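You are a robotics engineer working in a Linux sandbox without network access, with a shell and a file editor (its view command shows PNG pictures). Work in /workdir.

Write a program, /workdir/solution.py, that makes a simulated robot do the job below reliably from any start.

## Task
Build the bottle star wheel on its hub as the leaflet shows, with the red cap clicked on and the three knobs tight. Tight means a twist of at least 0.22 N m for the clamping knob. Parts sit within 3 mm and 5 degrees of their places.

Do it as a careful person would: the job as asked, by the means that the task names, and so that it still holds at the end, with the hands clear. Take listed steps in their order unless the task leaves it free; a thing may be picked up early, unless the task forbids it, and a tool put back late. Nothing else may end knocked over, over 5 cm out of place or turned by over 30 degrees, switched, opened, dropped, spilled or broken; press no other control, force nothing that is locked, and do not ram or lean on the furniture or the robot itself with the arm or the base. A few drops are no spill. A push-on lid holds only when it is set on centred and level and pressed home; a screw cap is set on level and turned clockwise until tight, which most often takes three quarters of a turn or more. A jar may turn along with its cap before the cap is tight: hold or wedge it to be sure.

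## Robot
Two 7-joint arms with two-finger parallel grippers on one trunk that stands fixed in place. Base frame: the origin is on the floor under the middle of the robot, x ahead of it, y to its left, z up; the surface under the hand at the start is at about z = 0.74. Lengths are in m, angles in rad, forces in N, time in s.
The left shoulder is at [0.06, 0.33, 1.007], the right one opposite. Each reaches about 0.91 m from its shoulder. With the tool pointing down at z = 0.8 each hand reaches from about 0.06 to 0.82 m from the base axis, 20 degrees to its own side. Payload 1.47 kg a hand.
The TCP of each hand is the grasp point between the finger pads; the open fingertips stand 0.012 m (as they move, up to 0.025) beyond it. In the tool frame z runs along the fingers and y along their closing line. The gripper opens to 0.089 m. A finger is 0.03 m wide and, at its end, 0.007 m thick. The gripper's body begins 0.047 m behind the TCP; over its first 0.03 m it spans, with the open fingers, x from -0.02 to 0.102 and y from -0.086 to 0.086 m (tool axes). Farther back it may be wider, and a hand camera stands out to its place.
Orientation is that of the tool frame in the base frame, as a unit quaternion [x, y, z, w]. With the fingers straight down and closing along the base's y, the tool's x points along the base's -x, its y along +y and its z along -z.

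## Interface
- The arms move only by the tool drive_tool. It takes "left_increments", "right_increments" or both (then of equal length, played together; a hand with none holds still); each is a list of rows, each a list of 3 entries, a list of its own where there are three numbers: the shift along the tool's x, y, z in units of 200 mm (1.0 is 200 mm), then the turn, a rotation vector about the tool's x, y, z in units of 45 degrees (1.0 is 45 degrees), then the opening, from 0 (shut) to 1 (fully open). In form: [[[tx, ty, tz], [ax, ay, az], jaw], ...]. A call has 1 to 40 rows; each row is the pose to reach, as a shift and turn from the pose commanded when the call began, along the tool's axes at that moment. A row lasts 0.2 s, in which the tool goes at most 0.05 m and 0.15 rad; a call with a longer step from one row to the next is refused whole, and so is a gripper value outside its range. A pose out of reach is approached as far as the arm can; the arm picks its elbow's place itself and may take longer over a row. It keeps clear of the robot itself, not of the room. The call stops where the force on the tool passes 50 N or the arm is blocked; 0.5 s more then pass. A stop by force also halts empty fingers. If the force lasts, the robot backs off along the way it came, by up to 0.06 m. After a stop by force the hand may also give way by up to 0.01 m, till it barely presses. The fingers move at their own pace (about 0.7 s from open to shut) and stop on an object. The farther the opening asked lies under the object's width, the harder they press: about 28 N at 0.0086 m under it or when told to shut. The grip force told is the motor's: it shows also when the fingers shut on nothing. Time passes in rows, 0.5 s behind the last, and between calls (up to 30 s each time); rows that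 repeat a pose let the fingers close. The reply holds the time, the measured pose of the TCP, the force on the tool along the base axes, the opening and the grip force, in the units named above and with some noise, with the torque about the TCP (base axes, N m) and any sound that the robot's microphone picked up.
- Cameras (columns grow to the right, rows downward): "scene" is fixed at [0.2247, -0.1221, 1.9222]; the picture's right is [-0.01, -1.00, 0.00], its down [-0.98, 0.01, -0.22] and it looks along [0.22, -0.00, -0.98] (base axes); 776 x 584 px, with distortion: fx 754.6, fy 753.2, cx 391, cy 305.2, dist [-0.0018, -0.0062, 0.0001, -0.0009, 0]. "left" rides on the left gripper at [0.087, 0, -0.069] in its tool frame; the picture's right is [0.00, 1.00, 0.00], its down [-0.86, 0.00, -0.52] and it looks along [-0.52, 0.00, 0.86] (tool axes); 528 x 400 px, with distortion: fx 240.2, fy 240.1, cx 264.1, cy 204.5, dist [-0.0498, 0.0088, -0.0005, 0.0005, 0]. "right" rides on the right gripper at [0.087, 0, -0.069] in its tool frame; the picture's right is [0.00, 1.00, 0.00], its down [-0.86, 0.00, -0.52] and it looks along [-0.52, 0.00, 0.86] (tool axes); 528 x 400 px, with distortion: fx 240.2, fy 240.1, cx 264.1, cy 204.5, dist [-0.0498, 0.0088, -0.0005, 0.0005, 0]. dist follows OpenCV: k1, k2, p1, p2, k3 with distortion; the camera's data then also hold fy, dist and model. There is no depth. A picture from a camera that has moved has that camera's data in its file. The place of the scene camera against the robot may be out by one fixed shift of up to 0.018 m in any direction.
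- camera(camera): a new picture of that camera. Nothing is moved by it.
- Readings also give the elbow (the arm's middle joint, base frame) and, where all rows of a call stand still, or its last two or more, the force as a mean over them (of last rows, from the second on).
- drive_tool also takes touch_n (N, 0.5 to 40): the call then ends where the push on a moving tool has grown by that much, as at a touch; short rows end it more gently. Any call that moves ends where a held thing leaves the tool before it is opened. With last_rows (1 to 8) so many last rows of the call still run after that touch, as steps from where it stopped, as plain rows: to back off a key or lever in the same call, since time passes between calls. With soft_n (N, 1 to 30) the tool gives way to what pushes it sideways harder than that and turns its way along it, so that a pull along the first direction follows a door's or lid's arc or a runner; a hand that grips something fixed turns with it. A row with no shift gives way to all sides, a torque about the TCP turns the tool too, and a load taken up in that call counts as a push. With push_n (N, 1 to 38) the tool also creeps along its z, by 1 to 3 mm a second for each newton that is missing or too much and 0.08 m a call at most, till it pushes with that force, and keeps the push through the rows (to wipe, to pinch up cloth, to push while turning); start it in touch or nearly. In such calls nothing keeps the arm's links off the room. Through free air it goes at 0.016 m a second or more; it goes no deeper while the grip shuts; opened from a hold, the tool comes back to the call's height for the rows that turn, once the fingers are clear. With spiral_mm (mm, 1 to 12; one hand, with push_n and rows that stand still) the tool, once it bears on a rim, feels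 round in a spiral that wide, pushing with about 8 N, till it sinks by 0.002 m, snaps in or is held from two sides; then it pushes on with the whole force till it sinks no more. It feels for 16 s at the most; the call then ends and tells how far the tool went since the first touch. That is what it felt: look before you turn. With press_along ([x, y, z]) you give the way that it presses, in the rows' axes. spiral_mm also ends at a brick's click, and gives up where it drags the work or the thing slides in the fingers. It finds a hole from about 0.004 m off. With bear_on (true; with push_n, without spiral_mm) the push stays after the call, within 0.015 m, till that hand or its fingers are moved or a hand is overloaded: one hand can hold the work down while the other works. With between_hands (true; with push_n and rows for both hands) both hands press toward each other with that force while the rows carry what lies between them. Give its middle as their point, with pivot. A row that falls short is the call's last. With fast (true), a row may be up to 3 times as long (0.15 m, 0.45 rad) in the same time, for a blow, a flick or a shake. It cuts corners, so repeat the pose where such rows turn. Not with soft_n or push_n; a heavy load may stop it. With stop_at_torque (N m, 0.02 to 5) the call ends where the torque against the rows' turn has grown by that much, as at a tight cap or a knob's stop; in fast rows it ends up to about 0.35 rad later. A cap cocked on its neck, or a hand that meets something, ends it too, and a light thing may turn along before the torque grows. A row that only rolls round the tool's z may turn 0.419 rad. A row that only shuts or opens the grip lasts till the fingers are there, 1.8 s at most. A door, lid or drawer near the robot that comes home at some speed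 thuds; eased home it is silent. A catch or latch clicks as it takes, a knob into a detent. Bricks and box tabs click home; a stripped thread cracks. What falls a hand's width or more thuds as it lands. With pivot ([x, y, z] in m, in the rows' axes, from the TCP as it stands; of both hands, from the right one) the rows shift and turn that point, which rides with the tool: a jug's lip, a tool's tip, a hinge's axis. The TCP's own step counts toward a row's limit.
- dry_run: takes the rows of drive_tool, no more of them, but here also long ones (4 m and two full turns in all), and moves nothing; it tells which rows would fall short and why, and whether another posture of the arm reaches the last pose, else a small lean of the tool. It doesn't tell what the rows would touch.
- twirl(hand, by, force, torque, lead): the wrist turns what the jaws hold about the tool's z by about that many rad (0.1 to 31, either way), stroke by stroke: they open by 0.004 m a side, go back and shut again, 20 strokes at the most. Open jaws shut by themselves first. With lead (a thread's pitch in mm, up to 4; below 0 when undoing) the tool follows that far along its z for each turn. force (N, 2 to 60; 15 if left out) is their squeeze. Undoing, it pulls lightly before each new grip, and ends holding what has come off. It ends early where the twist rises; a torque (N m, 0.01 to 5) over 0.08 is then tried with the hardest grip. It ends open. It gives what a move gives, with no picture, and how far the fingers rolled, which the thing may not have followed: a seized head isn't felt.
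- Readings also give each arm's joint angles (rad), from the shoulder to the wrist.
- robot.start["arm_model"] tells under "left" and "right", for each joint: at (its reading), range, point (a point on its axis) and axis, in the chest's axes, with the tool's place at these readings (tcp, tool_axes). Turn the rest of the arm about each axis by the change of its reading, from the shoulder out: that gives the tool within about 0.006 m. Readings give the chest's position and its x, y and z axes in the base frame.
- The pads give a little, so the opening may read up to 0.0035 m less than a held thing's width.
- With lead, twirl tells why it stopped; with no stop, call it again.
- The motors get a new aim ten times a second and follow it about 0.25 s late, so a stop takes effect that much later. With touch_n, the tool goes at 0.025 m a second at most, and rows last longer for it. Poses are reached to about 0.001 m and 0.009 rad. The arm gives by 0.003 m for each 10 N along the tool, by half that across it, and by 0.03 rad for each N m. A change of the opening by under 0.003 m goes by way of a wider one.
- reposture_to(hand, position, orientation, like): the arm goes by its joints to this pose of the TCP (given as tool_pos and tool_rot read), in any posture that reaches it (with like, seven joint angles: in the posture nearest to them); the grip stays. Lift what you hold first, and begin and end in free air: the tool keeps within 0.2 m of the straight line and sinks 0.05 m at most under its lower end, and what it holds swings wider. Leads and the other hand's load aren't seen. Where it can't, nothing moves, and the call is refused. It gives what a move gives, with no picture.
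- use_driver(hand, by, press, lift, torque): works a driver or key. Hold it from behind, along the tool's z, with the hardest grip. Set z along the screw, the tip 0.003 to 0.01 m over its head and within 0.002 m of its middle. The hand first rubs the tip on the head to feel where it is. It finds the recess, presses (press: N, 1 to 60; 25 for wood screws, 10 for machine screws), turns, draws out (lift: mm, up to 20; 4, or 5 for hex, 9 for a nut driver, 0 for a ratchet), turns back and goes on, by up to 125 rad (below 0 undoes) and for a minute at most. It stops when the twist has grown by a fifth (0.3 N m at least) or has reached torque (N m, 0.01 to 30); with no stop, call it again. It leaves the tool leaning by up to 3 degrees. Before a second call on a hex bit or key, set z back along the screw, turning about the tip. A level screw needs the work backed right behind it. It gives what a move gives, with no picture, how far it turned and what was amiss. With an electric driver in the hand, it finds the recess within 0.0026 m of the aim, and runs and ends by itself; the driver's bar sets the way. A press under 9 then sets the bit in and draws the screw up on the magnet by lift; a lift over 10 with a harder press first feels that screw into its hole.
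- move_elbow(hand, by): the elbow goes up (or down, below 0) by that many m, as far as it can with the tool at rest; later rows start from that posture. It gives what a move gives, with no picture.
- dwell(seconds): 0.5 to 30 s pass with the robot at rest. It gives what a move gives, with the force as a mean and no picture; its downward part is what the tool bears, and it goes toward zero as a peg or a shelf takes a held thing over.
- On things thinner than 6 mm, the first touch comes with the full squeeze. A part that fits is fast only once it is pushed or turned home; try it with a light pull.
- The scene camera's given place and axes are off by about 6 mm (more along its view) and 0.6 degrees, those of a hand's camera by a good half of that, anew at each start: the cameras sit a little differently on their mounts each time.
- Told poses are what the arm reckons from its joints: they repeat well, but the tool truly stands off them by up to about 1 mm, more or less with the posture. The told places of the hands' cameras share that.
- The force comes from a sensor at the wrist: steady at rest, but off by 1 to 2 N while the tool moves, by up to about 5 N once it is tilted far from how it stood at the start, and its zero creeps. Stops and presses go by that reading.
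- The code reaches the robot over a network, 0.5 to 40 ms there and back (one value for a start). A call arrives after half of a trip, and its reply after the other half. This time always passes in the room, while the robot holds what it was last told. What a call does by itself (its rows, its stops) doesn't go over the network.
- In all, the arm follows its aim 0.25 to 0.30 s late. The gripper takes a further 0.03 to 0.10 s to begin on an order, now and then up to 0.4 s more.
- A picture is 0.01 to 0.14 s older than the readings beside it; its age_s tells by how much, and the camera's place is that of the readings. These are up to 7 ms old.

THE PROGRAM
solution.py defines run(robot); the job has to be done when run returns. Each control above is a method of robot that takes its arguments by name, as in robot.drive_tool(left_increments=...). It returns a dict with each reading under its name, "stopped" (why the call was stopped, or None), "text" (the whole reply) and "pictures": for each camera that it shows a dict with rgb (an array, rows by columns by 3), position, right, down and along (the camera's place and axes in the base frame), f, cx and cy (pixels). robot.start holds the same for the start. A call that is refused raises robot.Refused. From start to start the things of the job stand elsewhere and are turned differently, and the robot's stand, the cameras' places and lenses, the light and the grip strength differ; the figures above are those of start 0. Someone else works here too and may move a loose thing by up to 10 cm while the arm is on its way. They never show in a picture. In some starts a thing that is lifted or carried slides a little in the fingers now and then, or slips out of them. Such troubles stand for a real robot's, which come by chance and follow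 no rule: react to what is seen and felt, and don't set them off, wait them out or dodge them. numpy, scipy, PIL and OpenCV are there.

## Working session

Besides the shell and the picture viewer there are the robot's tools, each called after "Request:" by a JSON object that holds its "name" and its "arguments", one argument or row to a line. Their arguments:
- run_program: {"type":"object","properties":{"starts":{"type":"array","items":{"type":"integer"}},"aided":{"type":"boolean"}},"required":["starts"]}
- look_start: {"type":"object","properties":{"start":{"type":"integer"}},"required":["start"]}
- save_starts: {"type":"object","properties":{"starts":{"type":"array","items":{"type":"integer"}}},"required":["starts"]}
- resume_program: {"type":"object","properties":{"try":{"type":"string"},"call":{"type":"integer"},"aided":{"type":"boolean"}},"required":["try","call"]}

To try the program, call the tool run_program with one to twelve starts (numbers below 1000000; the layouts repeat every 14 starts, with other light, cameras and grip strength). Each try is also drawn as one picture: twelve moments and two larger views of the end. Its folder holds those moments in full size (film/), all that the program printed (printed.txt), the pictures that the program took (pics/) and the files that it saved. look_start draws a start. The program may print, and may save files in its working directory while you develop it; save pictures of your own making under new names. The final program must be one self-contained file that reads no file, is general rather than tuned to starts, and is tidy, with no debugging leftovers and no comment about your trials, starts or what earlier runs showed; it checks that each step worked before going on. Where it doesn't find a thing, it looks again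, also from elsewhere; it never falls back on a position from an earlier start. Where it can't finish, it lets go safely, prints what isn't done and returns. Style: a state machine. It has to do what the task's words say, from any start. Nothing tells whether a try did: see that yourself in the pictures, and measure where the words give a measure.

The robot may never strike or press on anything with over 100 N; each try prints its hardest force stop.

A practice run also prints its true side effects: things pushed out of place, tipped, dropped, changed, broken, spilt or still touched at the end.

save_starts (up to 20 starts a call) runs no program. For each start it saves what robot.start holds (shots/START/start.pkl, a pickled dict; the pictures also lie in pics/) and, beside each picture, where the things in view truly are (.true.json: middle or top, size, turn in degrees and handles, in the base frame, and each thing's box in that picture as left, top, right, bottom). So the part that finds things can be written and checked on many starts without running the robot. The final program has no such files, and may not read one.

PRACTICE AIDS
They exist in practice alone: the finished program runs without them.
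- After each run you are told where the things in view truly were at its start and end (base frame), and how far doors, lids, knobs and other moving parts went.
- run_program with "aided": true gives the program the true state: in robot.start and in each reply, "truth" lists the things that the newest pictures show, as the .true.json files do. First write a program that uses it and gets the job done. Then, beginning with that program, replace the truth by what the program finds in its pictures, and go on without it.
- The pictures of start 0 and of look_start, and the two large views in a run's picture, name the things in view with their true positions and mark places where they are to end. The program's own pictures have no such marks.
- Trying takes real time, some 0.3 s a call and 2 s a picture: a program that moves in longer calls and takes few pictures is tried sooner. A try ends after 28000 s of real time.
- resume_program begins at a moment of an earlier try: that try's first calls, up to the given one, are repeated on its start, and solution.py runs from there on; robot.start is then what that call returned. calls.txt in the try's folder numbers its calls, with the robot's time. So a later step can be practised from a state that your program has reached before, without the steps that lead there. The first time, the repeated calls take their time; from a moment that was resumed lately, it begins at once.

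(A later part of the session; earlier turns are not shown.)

```bash
cd /workdir; ls; wc -l dev/src/*; cat dev/mk.sh
```

```text
__pycache__
dev
pics
runs
shots
solution.py
start0
view
    92 dev/src/00_head.py
   206 dev/src/10_shapes.py
   289 dev/src/20_vision.py
   356 dev/src/25_finder.py
   176 dev/src/30_arm.py
   379 dev/src/40_plan.py
   229 dev/src/45_bench.py
   356 dev/src/50_build.py
  2083 total
#!/bin/bash
# mk.sh [STOP_AFTER] [state.pkl] : dev build.  mk.sh final : build without dev lines
cd /workdir
if [ "$1" = final ]; then cat dev/src/*.py | grep -v '#dev$' | sed 's/ or len(bench.fitted) >= STOP_AFTER//' > solution.py
else
cat dev/src/*.py dev/devhooks.py > solution.py
echo "STOP_AFTER = ${1:-99}; MOST_TROUBLES = ${TROUBLES:-4}; MOST_SURVEYS = ${SURVEYS:-3}" >> solution.py
python3 - "$2" "$3" >> solution.py <<'PY'
import sys,zlib,base64
blob=base64.b64encode(zlib.compress(open(sys.argv[1],'rb').read())).decode() if sys.argv[1] else None
print(f'BLOB = {blob!r}')
if sys.argv[2]: print(open(sys.argv[2]).read())
else: print('''
def run(robot):
    b = DEV.restore(robot, BLOB) if BLOB else Builder(robot)
    try: b.run(b.choose if BLOB else b.survey)
    except Exception:
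        DEV.note("CRASH", _tb.format_exc()); print("CRASH", _tb.format_exc()[-600:])
    print("fitted", len(b.bench.fitted), "troubles", b.troubles, "real %.0f cpu %.0f" % (_time.time() - DEV.t0, _time.process_time()))
''')
PY
fi
python3 -m py_compile solution.py && echo built $(wc -l < solution.py)
```

```bash
cd /workdir; cat dev/src/00_head.py dev/src/10_shapes.py
```

```text
"""Builds the bottle star wheel on its hub, in the order of the leaflet.

Every part is a stack of prisms.  The hand cameras fit these models to the edges in
their pictures; a planner picks grips that are clear of everything seen; a state
machine fetches each part, stands it upright if need be, fits it and checks it.
"""
from contextlib import suppress
from functools import cached_property, lru_cache
from itertools import islice, product

import cv2
import numpy as np
from scipy import ndimage
from scipy.spatial.transform import Rotation

MM = 0.001
DEG = np.pi / 180
UP = np.array([0.0, 0.0, 1.0])
HANDS = ("left", "right")


class Trouble(Exception):
    """A step did not go as planned; the state machine looks again and retries."""


# ---------------------------------------------------------------- poses (4 x 4)

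def frame(position=(0, 0, 0), axes=None):
    pose = np.eye(4)
    pose[:3, 3] = position
    if axes is not None:
        pose[:3, :3] = axes
    return pose


def turned(vector):
    return cv2.Rodrigues(np.asarray(vector, float))[0]


def turn_of(axes):
    return Rotation.from_matrix(axes).as_rotvec()


def about(axis, angle):
    return frame(axes=turned(np.eye(3)["xyz".index(axis)] * angle))


def inverse(pose):
    return frame(-pose[:3, :3].T @ pose[:3, 3], pose[:3, :3].T)


def apply(pose, points):
    return np.asarray(points) @ pose[:3, :3].T + pose[:3, 3]


def shifted(pose, shift):
    return frame(pose[:3, 3] + shift, pose[:3, :3])


def nudged(pose, twist):
    """The pose shifted by twist[:3] and turned about its own origin by twist[3:]."""
    return frame(pose[:3, 3] + twist[:3], turned(twist[3:]) @ pose[:3, :3])


def twist_to(pose, goal):
    return np.r_[goal[:3, 3] - pose[:3, 3], turn_of(goal[:3, :3] @ pose[:3, :3].T)]


def unit(vectors):
    vectors = np.asarray(vectors, float)
    return vectors / np.maximum(np.linalg.norm(vectors, axis=-1, keepdims=True), 1e-12)


def heading(pose):
    return np.arctan2(pose[1, 0], pose[0, 0])


def lean(pose):
    return np.arccos(np.clip(pose[2, 2], -1, 1))


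def wrapped(angle, period=2 * np.pi):
    return (angle + period / 2) % period - period / 2


def upright(position, yaw=0.0):
    return frame(position) @ about("z", yaw)


def tool_down(position, yaw=0.0, tilt=0.0):
    """A tool pose; at yaw 0 the camera is on the robot's side, and a tilt raises it."""
    return upright(position, yaw) @ about("y", np.pi + tilt)


# ---------------------------------------------------------------- shapes

def circle(radius, centre=(0, 0), sides=32):
    angles = np.arange(sides) * 2 * np.pi / sides
    return np.c_[np.cos(angles), np.sin(angles)] * radius + centre


def oblong(x0, x1, y0, y1):
    return np.array([(x0, y0), (x1, y0), (x1, y1), (x0, y1)], float)


def spun(points, angle):
    return np.asarray(points, float) @ about("z", angle)[:2, :2].T


class Prism:
    """An outline with holes, drawn counter-clockwise in mm and raised from z0 to z1."""

    def __init__(self, z0, z1, outline, holes=()):
        self.z0, self.z1 = z0 * MM, z1 * MM
        self.loops = [np.asarray(outline) * MM] + [np.asarray(h)[::-1] * MM for h in holes]
        low, high = self.loops[0].min(0), self.loops[0].max(0)
        self.centre = (low + high) / 2
        self.radius = np.linalg.norm(self.loops[0] - self.centre, axis=1).max()
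        self.cell = max(0.2 * MM, (high - low).max() / 600)
        self.corner = low - 3 * MM
        size = np.ceil((high + 3 * MM - self.corner) / self.cell).astype(int)
        inside = np.zeros(size[::-1], np.uint8)
        cv2.fillPoly(inside, [np.round((l - self.corner) / self.cell * 16).astype(np.int32)
                              for l in self.loops], 1, shift=4)
        self.field = self.cell * (ndimage.distance_transform_edt(1 - inside)
                                  - ndimage.distance_transform_edt(inside) + inside)

    def flat_distance(self, xy):
        """Signed distance from the outline, below zero inside the material."""
        cells = (xy - self.corner) / self.cell
        held = np.clip(cells, 0, np.array(self.field.shape[::-1]) - 1)
        index = np.rint(held).astype(int)
        return (self.field[index[..., 1], index[..., 0]]
                + np.linalg.norm(cells - held, axis=-1) * self.cell)

    def distance(self, points):
        flat = self.flat_distance(points[..., :2])
        high = np.maximum(self.z0 - points[..., 2], points[..., 2] - self.z1)
        return (np.hypot(np.maximum(flat, 0), np.maximum(high, 0))
                + np.minimum(np.maximum(flat, high), 0))

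    def hides(self, points, eye):
        """Which of the points this prism hides from the eye."""
        ray = eye - points
        with np.errstate(divide="ignore", invalid="ignore"):
            ends = (np.array([self.z0 + 0.2 * MM, self.z1 - 0.2 * MM]) - points[:, 2:]) / ray[:, 2:]
            length = np.maximum(np.linalg.norm(ray[:, :2], axis=1), 1e-9)
            nearest = ((self.centre - points[:, :2]) * ray[:, :2]).sum(1) / length ** 2
            miss = np.linalg.norm(points[:, :2] + nearest[:, None] * ray[:, :2] - self.centre, axis=1)
            half = np.sqrt(self.radius ** 2 - miss ** 2) / length
            enter = np.maximum(np.maximum(ends.min(1), nearest - half), 0)
            leave = np.minimum(np.minimum(ends.max(1), nearest + half), 1)
        hidden = enter < leave
        if hidden.any():
            along = np.linspace(enter[hidden], leave[hidden], 12, axis=1)[..., None]
            path = points[hidden, None, :2] + along * ray[hidden, None, :2]
            hidden[hidden] = self.flat_distance(path).min(1) < -0.3 * MM - self.cell / 2
        return hidden

    def walls(self, spacing):
        """Points along the outlines, with the direction and the outward normal there."""
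        points, tangents = [], []
        for loop in self.loops:
            sides = np.roll(loop, -1, 0) - loop
            run = np.r_[0, np.cumsum(np.linalg.norm(sides, axis=1))]
            count = max(8, int(run[-1] / spacing))
            at = (np.arange(count) + 0.5) * run[-1] / count
            side = np.searchsorted(run, at) - 1
            tangents.append(unit(sides)[side])
            points.append(loop[side] + tangents[-1] * (at - run[side])[:, None])
        tangents = np.vstack(tangents)
        return np.vstack(points), tangents, np.c_[tangents[:, 1], -tangents[:, 0]]

    def edges(self, spacing):
        """Rows of: point, direction, the normals of the two faces, and whether it is a crease."""
        points, tangents, normals = self.walls(spacing)
        one = np.ones(len(points))
        rows = [np.c_[points, z * one, tangents, 0 * one, 0 * points, facing * one, normals, 0 * one, one]
                for z, facing in ((self.z0, -1), (self.z1, 1))]
        count = int((self.z1 - self.z0) / spacing)
        heights = self.z0 + (np.arange(count) + 0.5) * (self.z1 - self.z0) / max(count, 1)
        for loop in self.loops:
            after = unit(np.roll(loop, -1, 0) - loop)[:, ::-1] * [1, -1]
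            before = np.roll(after, 1, 0)
            crease = (after * before).sum(1) < 0.75
            one = np.ones(len(loop))
            rows += [np.c_[loop, z * one, 0 * loop, one, before, 0 * one, after, 0 * one, crease]
                     for z in heights]
        return np.vstack(rows)

    def skin(self, spacing):
        rim = self.walls(spacing)[0]
        heights = np.linspace(self.z0, self.z1, int((self.z1 - self.z0) / spacing) + 2)
        low, high = self.loops[0].min(0), self.loops[0].max(0)
        grid = np.mgrid[low[0]:high[0]:spacing, low[1]:high[1]:spacing].reshape(2, -1).T
        face = grid[self.flat_distance(grid) < 0]
        return np.vstack([np.c_[rim, np.full(len(rim), z)] for z in heights]
                         + [np.c_[face, np.full(len(face), z)] for z in (self.z0, self.z1)])


class Shape:
    """A rigid thing made of prisms; fold is its symmetry about z, 0 for a round thing."""

    def __init__(self, name, prisms, spacing, fold, colour=None):
        self.name, self.prisms, self.fold, self.colour = name, prisms, fold, colour
        edges = []
        for prism in prisms:
            rows = prism.edges(spacing * MM)
            beside = rows[:, :3] + 0.4 * MM * (rows[:, 6:9] + rows[:, 9:12])
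            flush = rows[:, :3] + 0.5 * MM * (rows[:, 6:9] - rows[:, 9:12])
            buried = np.zeros(len(rows), bool)
            for other in (p for p in prisms if p is not prism):
                step = other.distance(rows[:, :3] + 0.5 * MM * (rows[:, 6:9] + 2 * rows[:, 9:12]))
                buried |= (other.distance(flush) < 0) & (other.distance(beside) > 0) & (step < 1.2 * MM)
                buried |= other.distance(rows[:, :3] + 0.5 * MM * (rows[:, 9:12] - rows[:, 6:9])) < 0
            edges.append(rows[~buried])
        self.edges = np.vstack(edges)
        self.dense = np.vstack([p.skin(0.7 * MM) for p in prisms])
        self.skin = np.vstack([p.skin(2.5 * spacing * MM) for p in prisms])
        self.height = max(p.z1 for p in prisms)
        self.middle = np.array([0, 0, self.height / 2])
        self.radius = np.linalg.norm(self.dense[:, :2], axis=1).max()
        self.reach = np.linalg.norm(self.dense - self.middle, axis=1).max()

    def distance(self, points):
        return np.min([p.distance(points) for p in self.prisms], axis=0)

    def hides(self, points, eye):
        hidden = np.zeros(len(points), bool)
        for prism in self.prisms:
            hidden[~hidden] = prism.hides(points[~hidden], eye)
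        return hidden

    def resting(self, axes, spot, floor):
        """The pose with these axes that has its middle over the spot and touches the floor."""
        position = np.r_[spot[:2], 0] - axes @ self.middle
        position[2] = floor - (self.skin @ axes[2]).min() + self.prisms[0].z0
        return frame(position, axes)


def plate_outline():
    angles = np.linspace(0.39, 1.205, 10)
    pocket = np.c_[117.76 - 45.23 * np.cos(angles), 45.23 * np.sin(angles)]
    half = np.vstack([[(58.9, 8.27), (65.7, 8.27), (65.7, 4.12), (72, 4.12), (72, 14.2)], pocket])
    sector = np.vstack([(half * [1, -1])[::-1], half, spun([(109.9, 0)], 30 * DEG)])
    return np.vstack([spun(sector, (30 + 60 * k) * DEG) for k in range(6)])


def knob_outline():
    angles = np.arange(48) * 2 * np.pi / 48
    return circle(1, sides=48) * (15.1 + 1.3 * np.cos(6 * angles))[:, None]


STUDS = circle(42, sides=3)
STUD_HOLES = [circle(3.9, centre, 16) for centre in circle(42, sides=6)]
PAD_HALF = np.array([(9.8, 12.7), (2.3, 12.7), (2.3, 3.6), (-4.6, 3.6), (-4.6, 7.9), (-10.5, 7.9)])

PEGS = [(0, y) for y in (251, 201, 151, 98, 45, -8, -68, -131, -194)]
POCKETS = [(x, y) for x in (-30, 30) for y in (-55, 0, 55)]

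HUB = Shape("hub", [Prism(0, 9, oblong(-74.2, 74.2, -74.2, 74.2)), Prism(23, 34.5, circle(67.5, sides=64)),
                    Prism(34.5, 109.2, circle(11.8)), Prism(109.2, 118.5, circle(7.4))]
            + [Prism(34.5, 110, circle(3.7, centre, 16)) for centre in STUDS]
            + [Prism(9, 13, circle(5, centre, 12)) for centre in oblong(-62, 62, -62, 62)], 2.5, 1)
RAIL = Shape("rail", [Prism(0, 7.5, oblong(-24.7, 24.7, -269.5, 269.5))]
             + [Prism(7.5, 17, circle(2.4, centre, 12)) for centre in PEGS], 3, 1, "wood")
TRAY = Shape("tray", [Prism(0, 4, oblong(-55, 55, -80, 80))]
             + [Prism(4, 18, oblong(-19, 19, -16.3, 16.3) + centre, [oblong(-15, 15, -12.3, 12.3) + centre])
                for centre in POCKETS], 3, 2, "wood")
RISER = Shape("riser", [Prism(0, 17, circle(54.6, sides=48))], 3, 0, "wood")
PLATE = Shape("star plate", [Prism(0.8, 12, plate_outline(), [circle(12.2)] + STUD_HOLES)], 2.5, 6, "orange")
SPACER = Shape("spacer", [Prism(0.5, 29.5, circle(9.8), [circle(4.3, sides=16)])], 1.2, 0)
PAD = Shape("pad", [Prism(2, 54, np.vstack([PAD_HALF, (PAD_HALF * [1, -1])[::-1]])),
                    Prism(54, 70, oblong(2.3, 9.8, -12.7, 12.7))], 1.5, 1, "green")
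DISC = Shape("clamp disc", [Prism(0.3, 5.3, circle(67.6, sides=64), [circle(12.5)] + STUD_HOLES),
                            Prism(5.3, 19, circle(19.4), [circle(12.5)])], 2.5, 6, "blue")
CAP = Shape("red cap", [Prism(0.4, 11, circle(14.6), [circle(7.7)]), Prism(11, 15.6, circle(14.6))], 1.5, 0, "red")
WASHER = Shape("washer", [Prism(0, 2.6, circle(10.6), [circle(4.8, sides=16)])], 1.2, 0, "brass")
KNOB = Shape("knob", [Prism(0.3, 27.1, circle(7.7, sides=24), [circle(4.3, sides=16)]),
                      Prism(27.1, 40, knob_outline())], 1.2, 6)


class Thing:
    """A shape at a pose; a loose thing is a part that is not on the hub yet."""

    def __init__(self, shape, pose, loose=False, merit=1.0):
        if shape in (PLATE, SPACER, WASHER) and pose[2, 2] < -0.2:
            pose = pose @ frame(2 * shape.middle) @ about("x", np.pi)
        self.shape, self.pose, self.loose, self.merit = shape, pose, loose, merit
        self.moves = 0

    @property
    def middle(self):
        return apply(self.pose, self.shape.middle)

    @property
    def skin(self):
        return apply(self.pose, self.shape.skin)
```

```bash
cd /workdir; cat dev/src/20_vision.py
```

```text
# ---------------------------------------------------------------- pictures

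CAMERA = frame((0.0868, 0, -0.0691), np.array([(0, 1, 0), (-0.8559, 0, -0.5171), (-0.5171, 0, 0.8559)]).T)
CHROMA = 2.0      # weight of a step in colour against a step in brightness
HUES = {"green": (-0.91, -0.42), "orange": (0.76, -0.65), "blue": (-0.55, 0.84),
        "red": (0.95, -0.31), "brass": (0.45, -0.89), "wood": (0.60, -0.80)}
PAINTS = ("unseen", "red", "orange", "brass", "wood", "green", "blue", "slate", "bright", "dark", "grey")


def fingertip(opening):
    """How far the fingertips stand beyond the TCP."""
    return np.sqrt(0.055 ** 2 - (opening / 2 - 0.009) ** 2) - 0.030


def gripper_boxes(opening):
    """The hand as boxes along the tool's axes: rows of middle and half size, fingers first."""
    tip, inner = fingertip(opening), opening / 2
    boxes = []
    for side in (1, -1):
        for width, y0, y1, z0, z1 in ((0.0155, 0, 0.007, -0.011, 0), (0.016, 0, 0.014, -0.046, -0.011),
                                      (0.014, 0.002, 0.024, -0.058, -0.044), (0.009, 0, 0.038, -0.070, -0.054),
                                      (0.009, 0, 0.048, -0.095, -0.064)):
            boxes.append((0, side * (inner + (y0 + y1) / 2), tip + (z0 + z1) / 2, width, (y1 - y0) / 2, (z1 - z0) / 2))
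    boxes += [(0, 0, -0.061, 0.026, 0.052, 0.015), (0, 0, -0.13, 0.038, 0.054, 0.055),
              (0, 0, -0.24, 0.05, 0.05, 0.06), (-0.045, 0, -0.098, 0.012, 0.02, 0.02),
              (0.088, 0, -0.08, 0.018, 0.014, 0.016), (0.055, 0, -0.105, 0.02, 0.006, 0.018)]
    return np.array(boxes)


class View:
    """One picture of a hand camera, with the pose that the tool had."""

    def __init__(self, picture, hand, opening, mounts, offset=0):
        self.hand, self.opening, self.mounts = hand, opening, mounts
        axes = np.array([picture["right"], picture["down"], picture["along"]]).T
        self.tool = frame(np.add(picture["position"], offset), Rotation.from_matrix(axes).as_matrix()) @ inverse(CAMERA)
        self.focal = np.array([picture["f"], picture.get("fy", picture["f"])])
        self.centre = np.array([picture["cx"], picture["cy"]])
        self.lens = np.asarray(picture.get("dist", np.zeros(5)), float)
        self.rgb = np.ascontiguousarray(picture["rgb"])
        self.size = np.array(self.rgb.shape[1::-1])
        tones = cv2.cvtColor(self.rgb, cv2.COLOR_RGB2YCrCb).astype(np.float32)
        tones[..., 1:] = (tones[..., 1:] - 128) * CHROMA
        self.tones = cv2.GaussianBlur(tones, (0, 0), 0.7)
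        self.clear = self._clear_of_hand()

    @property
    def camera(self):
        return self.tool @ self.mounts[self.hand]

    def _pixels(self, local):
        depth = np.maximum(local[..., 2], 1e-3)
        x, y = np.clip(local[..., 0] / depth, -2, 2), np.clip(local[..., 1] / depth, -2, 2)
        k1, k2, p1, p2, k3 = self.lens
        r2 = x * x + y * y
        gain = 1 + r2 * (k1 + r2 * (k2 + r2 * k3))
        bent = np.stack([x * gain + 2 * p1 * x * y + p2 * (r2 + 2 * x * x),
                         y * gain + p1 * (r2 + 2 * y * y) + 2 * p2 * x * y], -1)
        return bent * self.focal + self.centre

    def project(self, points):
        return self._pixels(apply(inverse(self.camera), points))

    def rays(self, pixels):
        matrix = np.array([(self.focal[0], 0, self.centre[0]), (0, self.focal[1], self.centre[1]), (0, 0, 1)])
        flat = cv2.undistortPoints(np.asarray(pixels, float).reshape(-1, 1, 2), matrix, self.lens)[:, 0]
        return np.c_[flat, np.ones(len(flat))] @ self.camera[:3, :3].T

    def at_height(self, pixels, height):
        rays, eye = self.rays(pixels), self.camera[:3, 3]
        return eye + rays * (height - eye[2]) / np.minimum(rays[:, 2:], -1e-3)

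    def _clear_of_hand(self):
        clear = np.ones(self.size[::-1], np.uint8)
        signs = np.array([(x, y, z) for x in (-1, 1) for y in (-1, 1) for z in (-1, 1)])
        for box in gripper_boxes(self.opening)[:11]:
            corners = apply(inverse(self.mounts[self.hand]), box[:3] + signs * (box[3:] + 1 * MM))
            hull = cv2.convexHull(self._pixels(corners).astype(np.int32))
            cv2.fillConvexPoly(clear, hull, 0)
        clear[[0, -1]] = 0
        clear[:, [0, -1]] = 0
        return cv2.erode(clear, np.ones((5, 5), np.uint8))

    def sample(self, image, pixels, how=cv2.INTER_LINEAR):
        flat = pixels.reshape(-1, 2).astype(np.float32)
        rows = np.zeros((-(-len(flat) // 1024) * 1024 or 1024, 2), np.float32)
        rows[:len(flat)] = flat
        values = cv2.remap(image, rows.reshape(-1, 1024, 2), None, how, borderMode=cv2.BORDER_REPLICATE)
        return values.reshape(-1, *image.shape[2:])[:len(flat)].reshape(*pixels.shape[:-1], *image.shape[2:])

    def sees(self, pixels):
        return self.sample(self.clear, pixels, cv2.INTER_NEAREST) > 0

    @cached_property
    def paints(self):
        """Each pixel's number in PAINTS, with the grey of the table as the white balance."""
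        rgb = cv2.GaussianBlur(self.rgb.astype(np.float32), (0, 0), 0.8)
        some = rgb[self.clear > 0][::7]
        top = some.max(1)
        grey = some[(top - some.min(1) < 0.25 * top) & (top > 30) & (top < 150)]
        balance = np.median(grey, 0) if len(grey) > 100 else np.float32(85)
        hue, depth, value = cv2.split(cv2.cvtColor(rgb / balance, cv2.COLOR_RGB2HSV))
        vivid = (depth > 0.25) & (depth * value > 0.15)
        tests = [self.clear == 0, vivid & ((hue < 13) | (hue > 330)),
                 vivid & (hue < np.minimum(22 + 20 * depth, 36)) & (depth > 0.45),
                 vivid & (hue > 43) & (hue < 75) & (depth > 0.5), vivid & (hue < 75), vivid & (hue < 180),
                 vivid & (depth > 0.42), (hue > 190) & (hue < 250) & (depth > 0.14) & (depth * value > 0.09),
                 value > 1.45, value < 0.58]
        return np.select(tests, range(len(tests)), len(tests)).astype(np.uint8)

    def painted(self, *names):
        return np.isin(self.paints, [PAINTS.index(name) for name in names])

    def _steps(self):
        """How clear a step runs through each pixel, in each of eight directions."""
        level = np.sqrt((cv2.blur(self.tones[..., 0], (7, 7)) + 10) / 100)
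        right, down = (cv2.Sobel(self.tones, -1, *order, scale=0.125) for order in ((1, 0), (0, 1)))
        across = [np.linalg.norm(np.float32(np.cos(a)) * right + np.float32(np.sin(a)) * down, axis=2) / level
                  for a in np.arange(8) * np.pi / 8]
        inner = cv2.erode(self.clear, np.ones((3, 3), np.uint8))
        return [np.clip((across[k] - 0.7 * across[k - 4] - 1.5) / 6, 0, 1) * inner for k in range(8)]

    @cached_property
    def edges(self):
        """How clear a step runs through each pixel, in per cent."""
        return np.uint8(100 * np.max(self._steps(), 0))

    @cached_property
    def guides(self):
        """The steps in per cent, widened and set against the clutter round them, for a coarse search."""
        wide = (cv2.GaussianBlur(cv2.dilate(step, np.ones((3, 3))), (0, 0), 1) for step in self._steps())
        return np.array([np.int8(100 * step - 70 * cv2.blur(step, (17, 17))) for step in wide])


# ---------------------------------------------------------------- fitting a model to edges

def hidden_by(things, points, eye):
    """Which points are hidden from the eye by any of the things."""
    hidden = np.zeros(len(points), bool)
    if not len(points):
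        return hidden
    target = points.mean(0)
    spread = np.linalg.norm(points - target, axis=1).max()
    for thing in things:
        offset, ray = thing.middle - target, eye - target
        share = np.clip(offset @ ray / (ray @ ray), 0, 1)
        if np.linalg.norm(offset - share * ray) < thing.shape.reach + spread:
            back = inverse(thing.pose)
            hidden |= thing.shape.hides(apply(back, points), apply(back, eye))
    return hidden


class Outline:
    """The edges of a shape that show in a view, and the steps in the picture near each."""

    def __init__(self, shape, pose, view, others=(), reach=0):
        self.view, self.shape = view, shape
        eye = apply(inverse(pose), view.camera[:3, 3])
        rows = shape.edges
        sight = unit(eye - rows[:, :3])
        first, second = (rows[:, 6:9] * sight).sum(1), (rows[:, 9:12] * sight).sum(1)
        rim = first * second < 0
        showing = rim | ((rows[:, 12] > 0) & (np.minimum(first, second) > 0.12))
        rows, rim, sight = rows[showing], rim[showing], sight[showing]
        outward = unit(rows[:, 6:9] + rows[:, 9:12])
        showing = ~shape.hides(rows[:, :3] + 0.1 * MM * outward, eye)
        points = apply(pose, rows[:, :3])
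        pixels = view.project(points)
        along = view.project(apply(pose, rows[:, :3] + MM * rows[:, 3:6])) - pixels
        across = view.project(apply(pose, rows[:, :3] + MM * outward)) - pixels
        scale = view.focal[0] * MM / np.linalg.norm(eye)
        showing &= view.sees(pixels) & (np.linalg.norm(along, axis=1) > 0.25 * scale)
        showing[showing] = ~hidden_by(others, points[showing], view.camera[:3, 3])
        along = unit(along[showing])
        normals = np.c_[along[:, 1], -along[:, 0]]
        self.normals = normals * np.where((normals * across[showing]).sum(1) < 0, -1, 1)[:, None]
        self.points, self.pixels = rows[showing, :3], pixels[showing]
        if reach:
            side = unit(np.cross(rows[showing, 3:6], sight[showing]))
            side *= np.sign((side * outward[showing]).sum(1))[:, None]
            beyond = self.points + side * 2.0 * MM / scale - 0.3 * sight[showing] * np.linalg.norm(eye)
            self.border = rim[showing] & ~shape.hides(beyond, eye)
            self._find_steps(along, shape.colour, reach)

    def _find_steps(self, along, colour, reach):
        """The three best steps across each edge: their offsets in pixels and their strengths."""
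        offsets = np.arange(-reach - 1.5, reach + 1.6, 0.5)
        line = self.pixels[:, None] + offsets[:, None] * self.normals[:, None]
        tones = sum(self.view.sample(self.view.tones, line + k * along[:, None]) for k in (-1, 0, 1)) / 3
        change = (tones[:, 2:] - tones[:, :-2])
        level = np.sqrt((tones[..., 0].mean(1, keepdims=True) + 10) / 100)
        strength = np.linalg.norm(change, axis=2) / level
        if colour:
            fading = -(change[..., 1:] @ np.array(HUES[colour])) / level
            leaving = strength * np.clip(fading / 2.5, 0, 1)
            strength = np.where(self.border[:, None], leaving, strength)
        strength *= self.view.sees(line[:, 1:-1])
        left, middle, right = strength[:, :-2], strength[:, 1:-1], strength[:, 2:]
        peaks = np.where((middle > left) & (middle >= right), middle, 0)
        best = np.argsort(-peaks, axis=1)[:, :3]
        left, middle, right, self.strengths = (np.take_along_axis(a, best, 1) for a in (left, middle, right, peaks))
        self.offsets = offsets[2:-2][best] + 0.25 * (left - right) / np.minimum(left - 2 * middle + right, -1e-6)

    def match(self, pose, width):
        """Residual in pixels and weight of each edge point at this pose."""
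        moved = ((self.view.project(apply(pose, self.points)) - self.pixels) * self.normals).sum(1)
        residuals = self.offsets - moved[:, None]
        quality = np.clip((self.strengths - 2.0) / 8.0, 0, 1) * (1 + 0.3 * np.clip(self.strengths / 40, 0, 1)) / 1.3
        weights = quality / (1 + (residuals / width) ** 2) ** 2
        best = weights.argmax(1)[:, None]
        return np.take_along_axis(residuals, best, 1)[:, 0], np.take_along_axis(weights, best, 1)[:, 0]

    def slopes(self, pose):
        """Pixels across each edge per metre that its point moves."""
        camera = self.view.camera
        local = apply(inverse(camera) @ pose, self.points)
        depth = local[:, 2:]
        flat = np.c_[self.normals, -(self.normals * local[:, :2] / depth).sum(1)]
        return flat * self.view.focal[0] / depth @ camera[:3, :3].T

    def equations(self, pose, width):
        """Normal equations for the twist of the shape, allowing for the arm's error and a blurred size."""
        residuals, weights = self.match(pose, width)
        slopes = self.slopes(pose)
        jacobian = np.c_[slopes, np.cross(self.points @ pose[:3, :3].T, slopes)]
        weights = weights / (1 + weights.sum() / 150) / 0.4 ** 2
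        matrix = jacobian.T @ (jacobian * weights[:, None])
        depth = np.r_[apply(pose, self.shape.middle) - self.view.camera[:3, 3], 0, 0, 0] * 0.3 * MM / self.shape.reach
        spread = np.diag(np.array([0.15 * MM] * 3 + [0.001] * 3) ** 2) + np.outer(depth, depth)
        soften = np.linalg.inv(np.eye(6) + matrix @ spread)
        return soften @ matrix, soften @ jacobian.T @ (residuals * weights)


def doubt(shift, tilt, spin=None, height=None):
    """How firmly a fit is tied to its first pose, from spreads in mm and degrees."""
    spreads = [shift * MM, shift * MM, (height or shift) * MM, tilt * DEG, tilt * DEG, (spin or tilt) * DEG]
    return np.diag(1 / np.array(spreads) ** 2)


def fit(shape, pose, views, others=(), prior=None, reaches=(6, 3, 2)):
    """Refines a pose on the edges in the views; gives the pose and the share of edges found."""
    start = pose
    prior = doubt(15, 20) if prior is None else prior
    for reach in reaches:
        outlines = [Outline(shape, pose, view, others, reach) for view in views]
        outlines = [o for o in outlines if len(o.points) > 5]
        for width in (reach, reach * 0.6, reach * 0.4, reach * 0.4):
            matrix, vector = prior.copy(), prior @ twist_to(pose, start)
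            for outline in outlines:
                part = outline.equations(pose, width)
                matrix, vector = matrix + part[0], vector + part[1]
            pose = nudged(pose, np.linalg.solve(matrix, vector))
    return pose, agreement(outlines, pose)


def agreement(outlines, pose):
    weights = [o.match(pose, 1.5)[1] for o in outlines]
    return sum(w.sum() for w in weights) / (sum(len(w) for w in weights) + 10)


def calibrate(shape, pose, views, others=()):
    """Finds how the cameras really sit on the hands from views of one thing at rest."""
    mounts = views[0].mounts
    hands = sorted({view.hand for view in views})
    size = 6 + 6 * len(hands)
    for reach in (9, 6, 3, 2, 2):
        outlines = [Outline(shape, pose, view, others, reach) for view in views]
        for width in (reach, reach * 0.6, reach * 0.4):
            matrix, vector = np.zeros((size, size)), np.zeros(size)
            matrix[:6, :6] = doubt(20, 20)
            for outline in outlines:
                view, k = outline.view, 6 + 6 * hands.index(outline.view.hand)
                axes, arm = view.tool[:3, :3], pose[:3, 3] - view.camera[:3, 3]
                link = np.zeros((6, size))
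                link[:, :6] = np.eye(6)
                link[:3, k:k + 3] = link[3:, k + 3:k + 6] = -axes
                link[:3, k + 3:k + 6] = np.cross(arm, axes.T).T
                part = outline.equations(pose, width)
                matrix, vector = matrix + link.T @ part[0] @ link, vector + link.T @ part[1]
            for k, hand in zip(range(6, size, 6), hands):
                matrix[k:k + 6, k:k + 6] += doubt(3, 0.4)
                vector[k:k + 6] += doubt(3, 0.4) @ twist_to(mounts[hand], CAMERA)
            step = np.linalg.solve(matrix, vector)
            pose = nudged(pose, step[:6])
            for k, hand in zip(range(6, size, 6), hands):
                mounts[hand] = nudged(mounts[hand], step[k:k + 6])
    return pose, agreement(outlines, pose)
```

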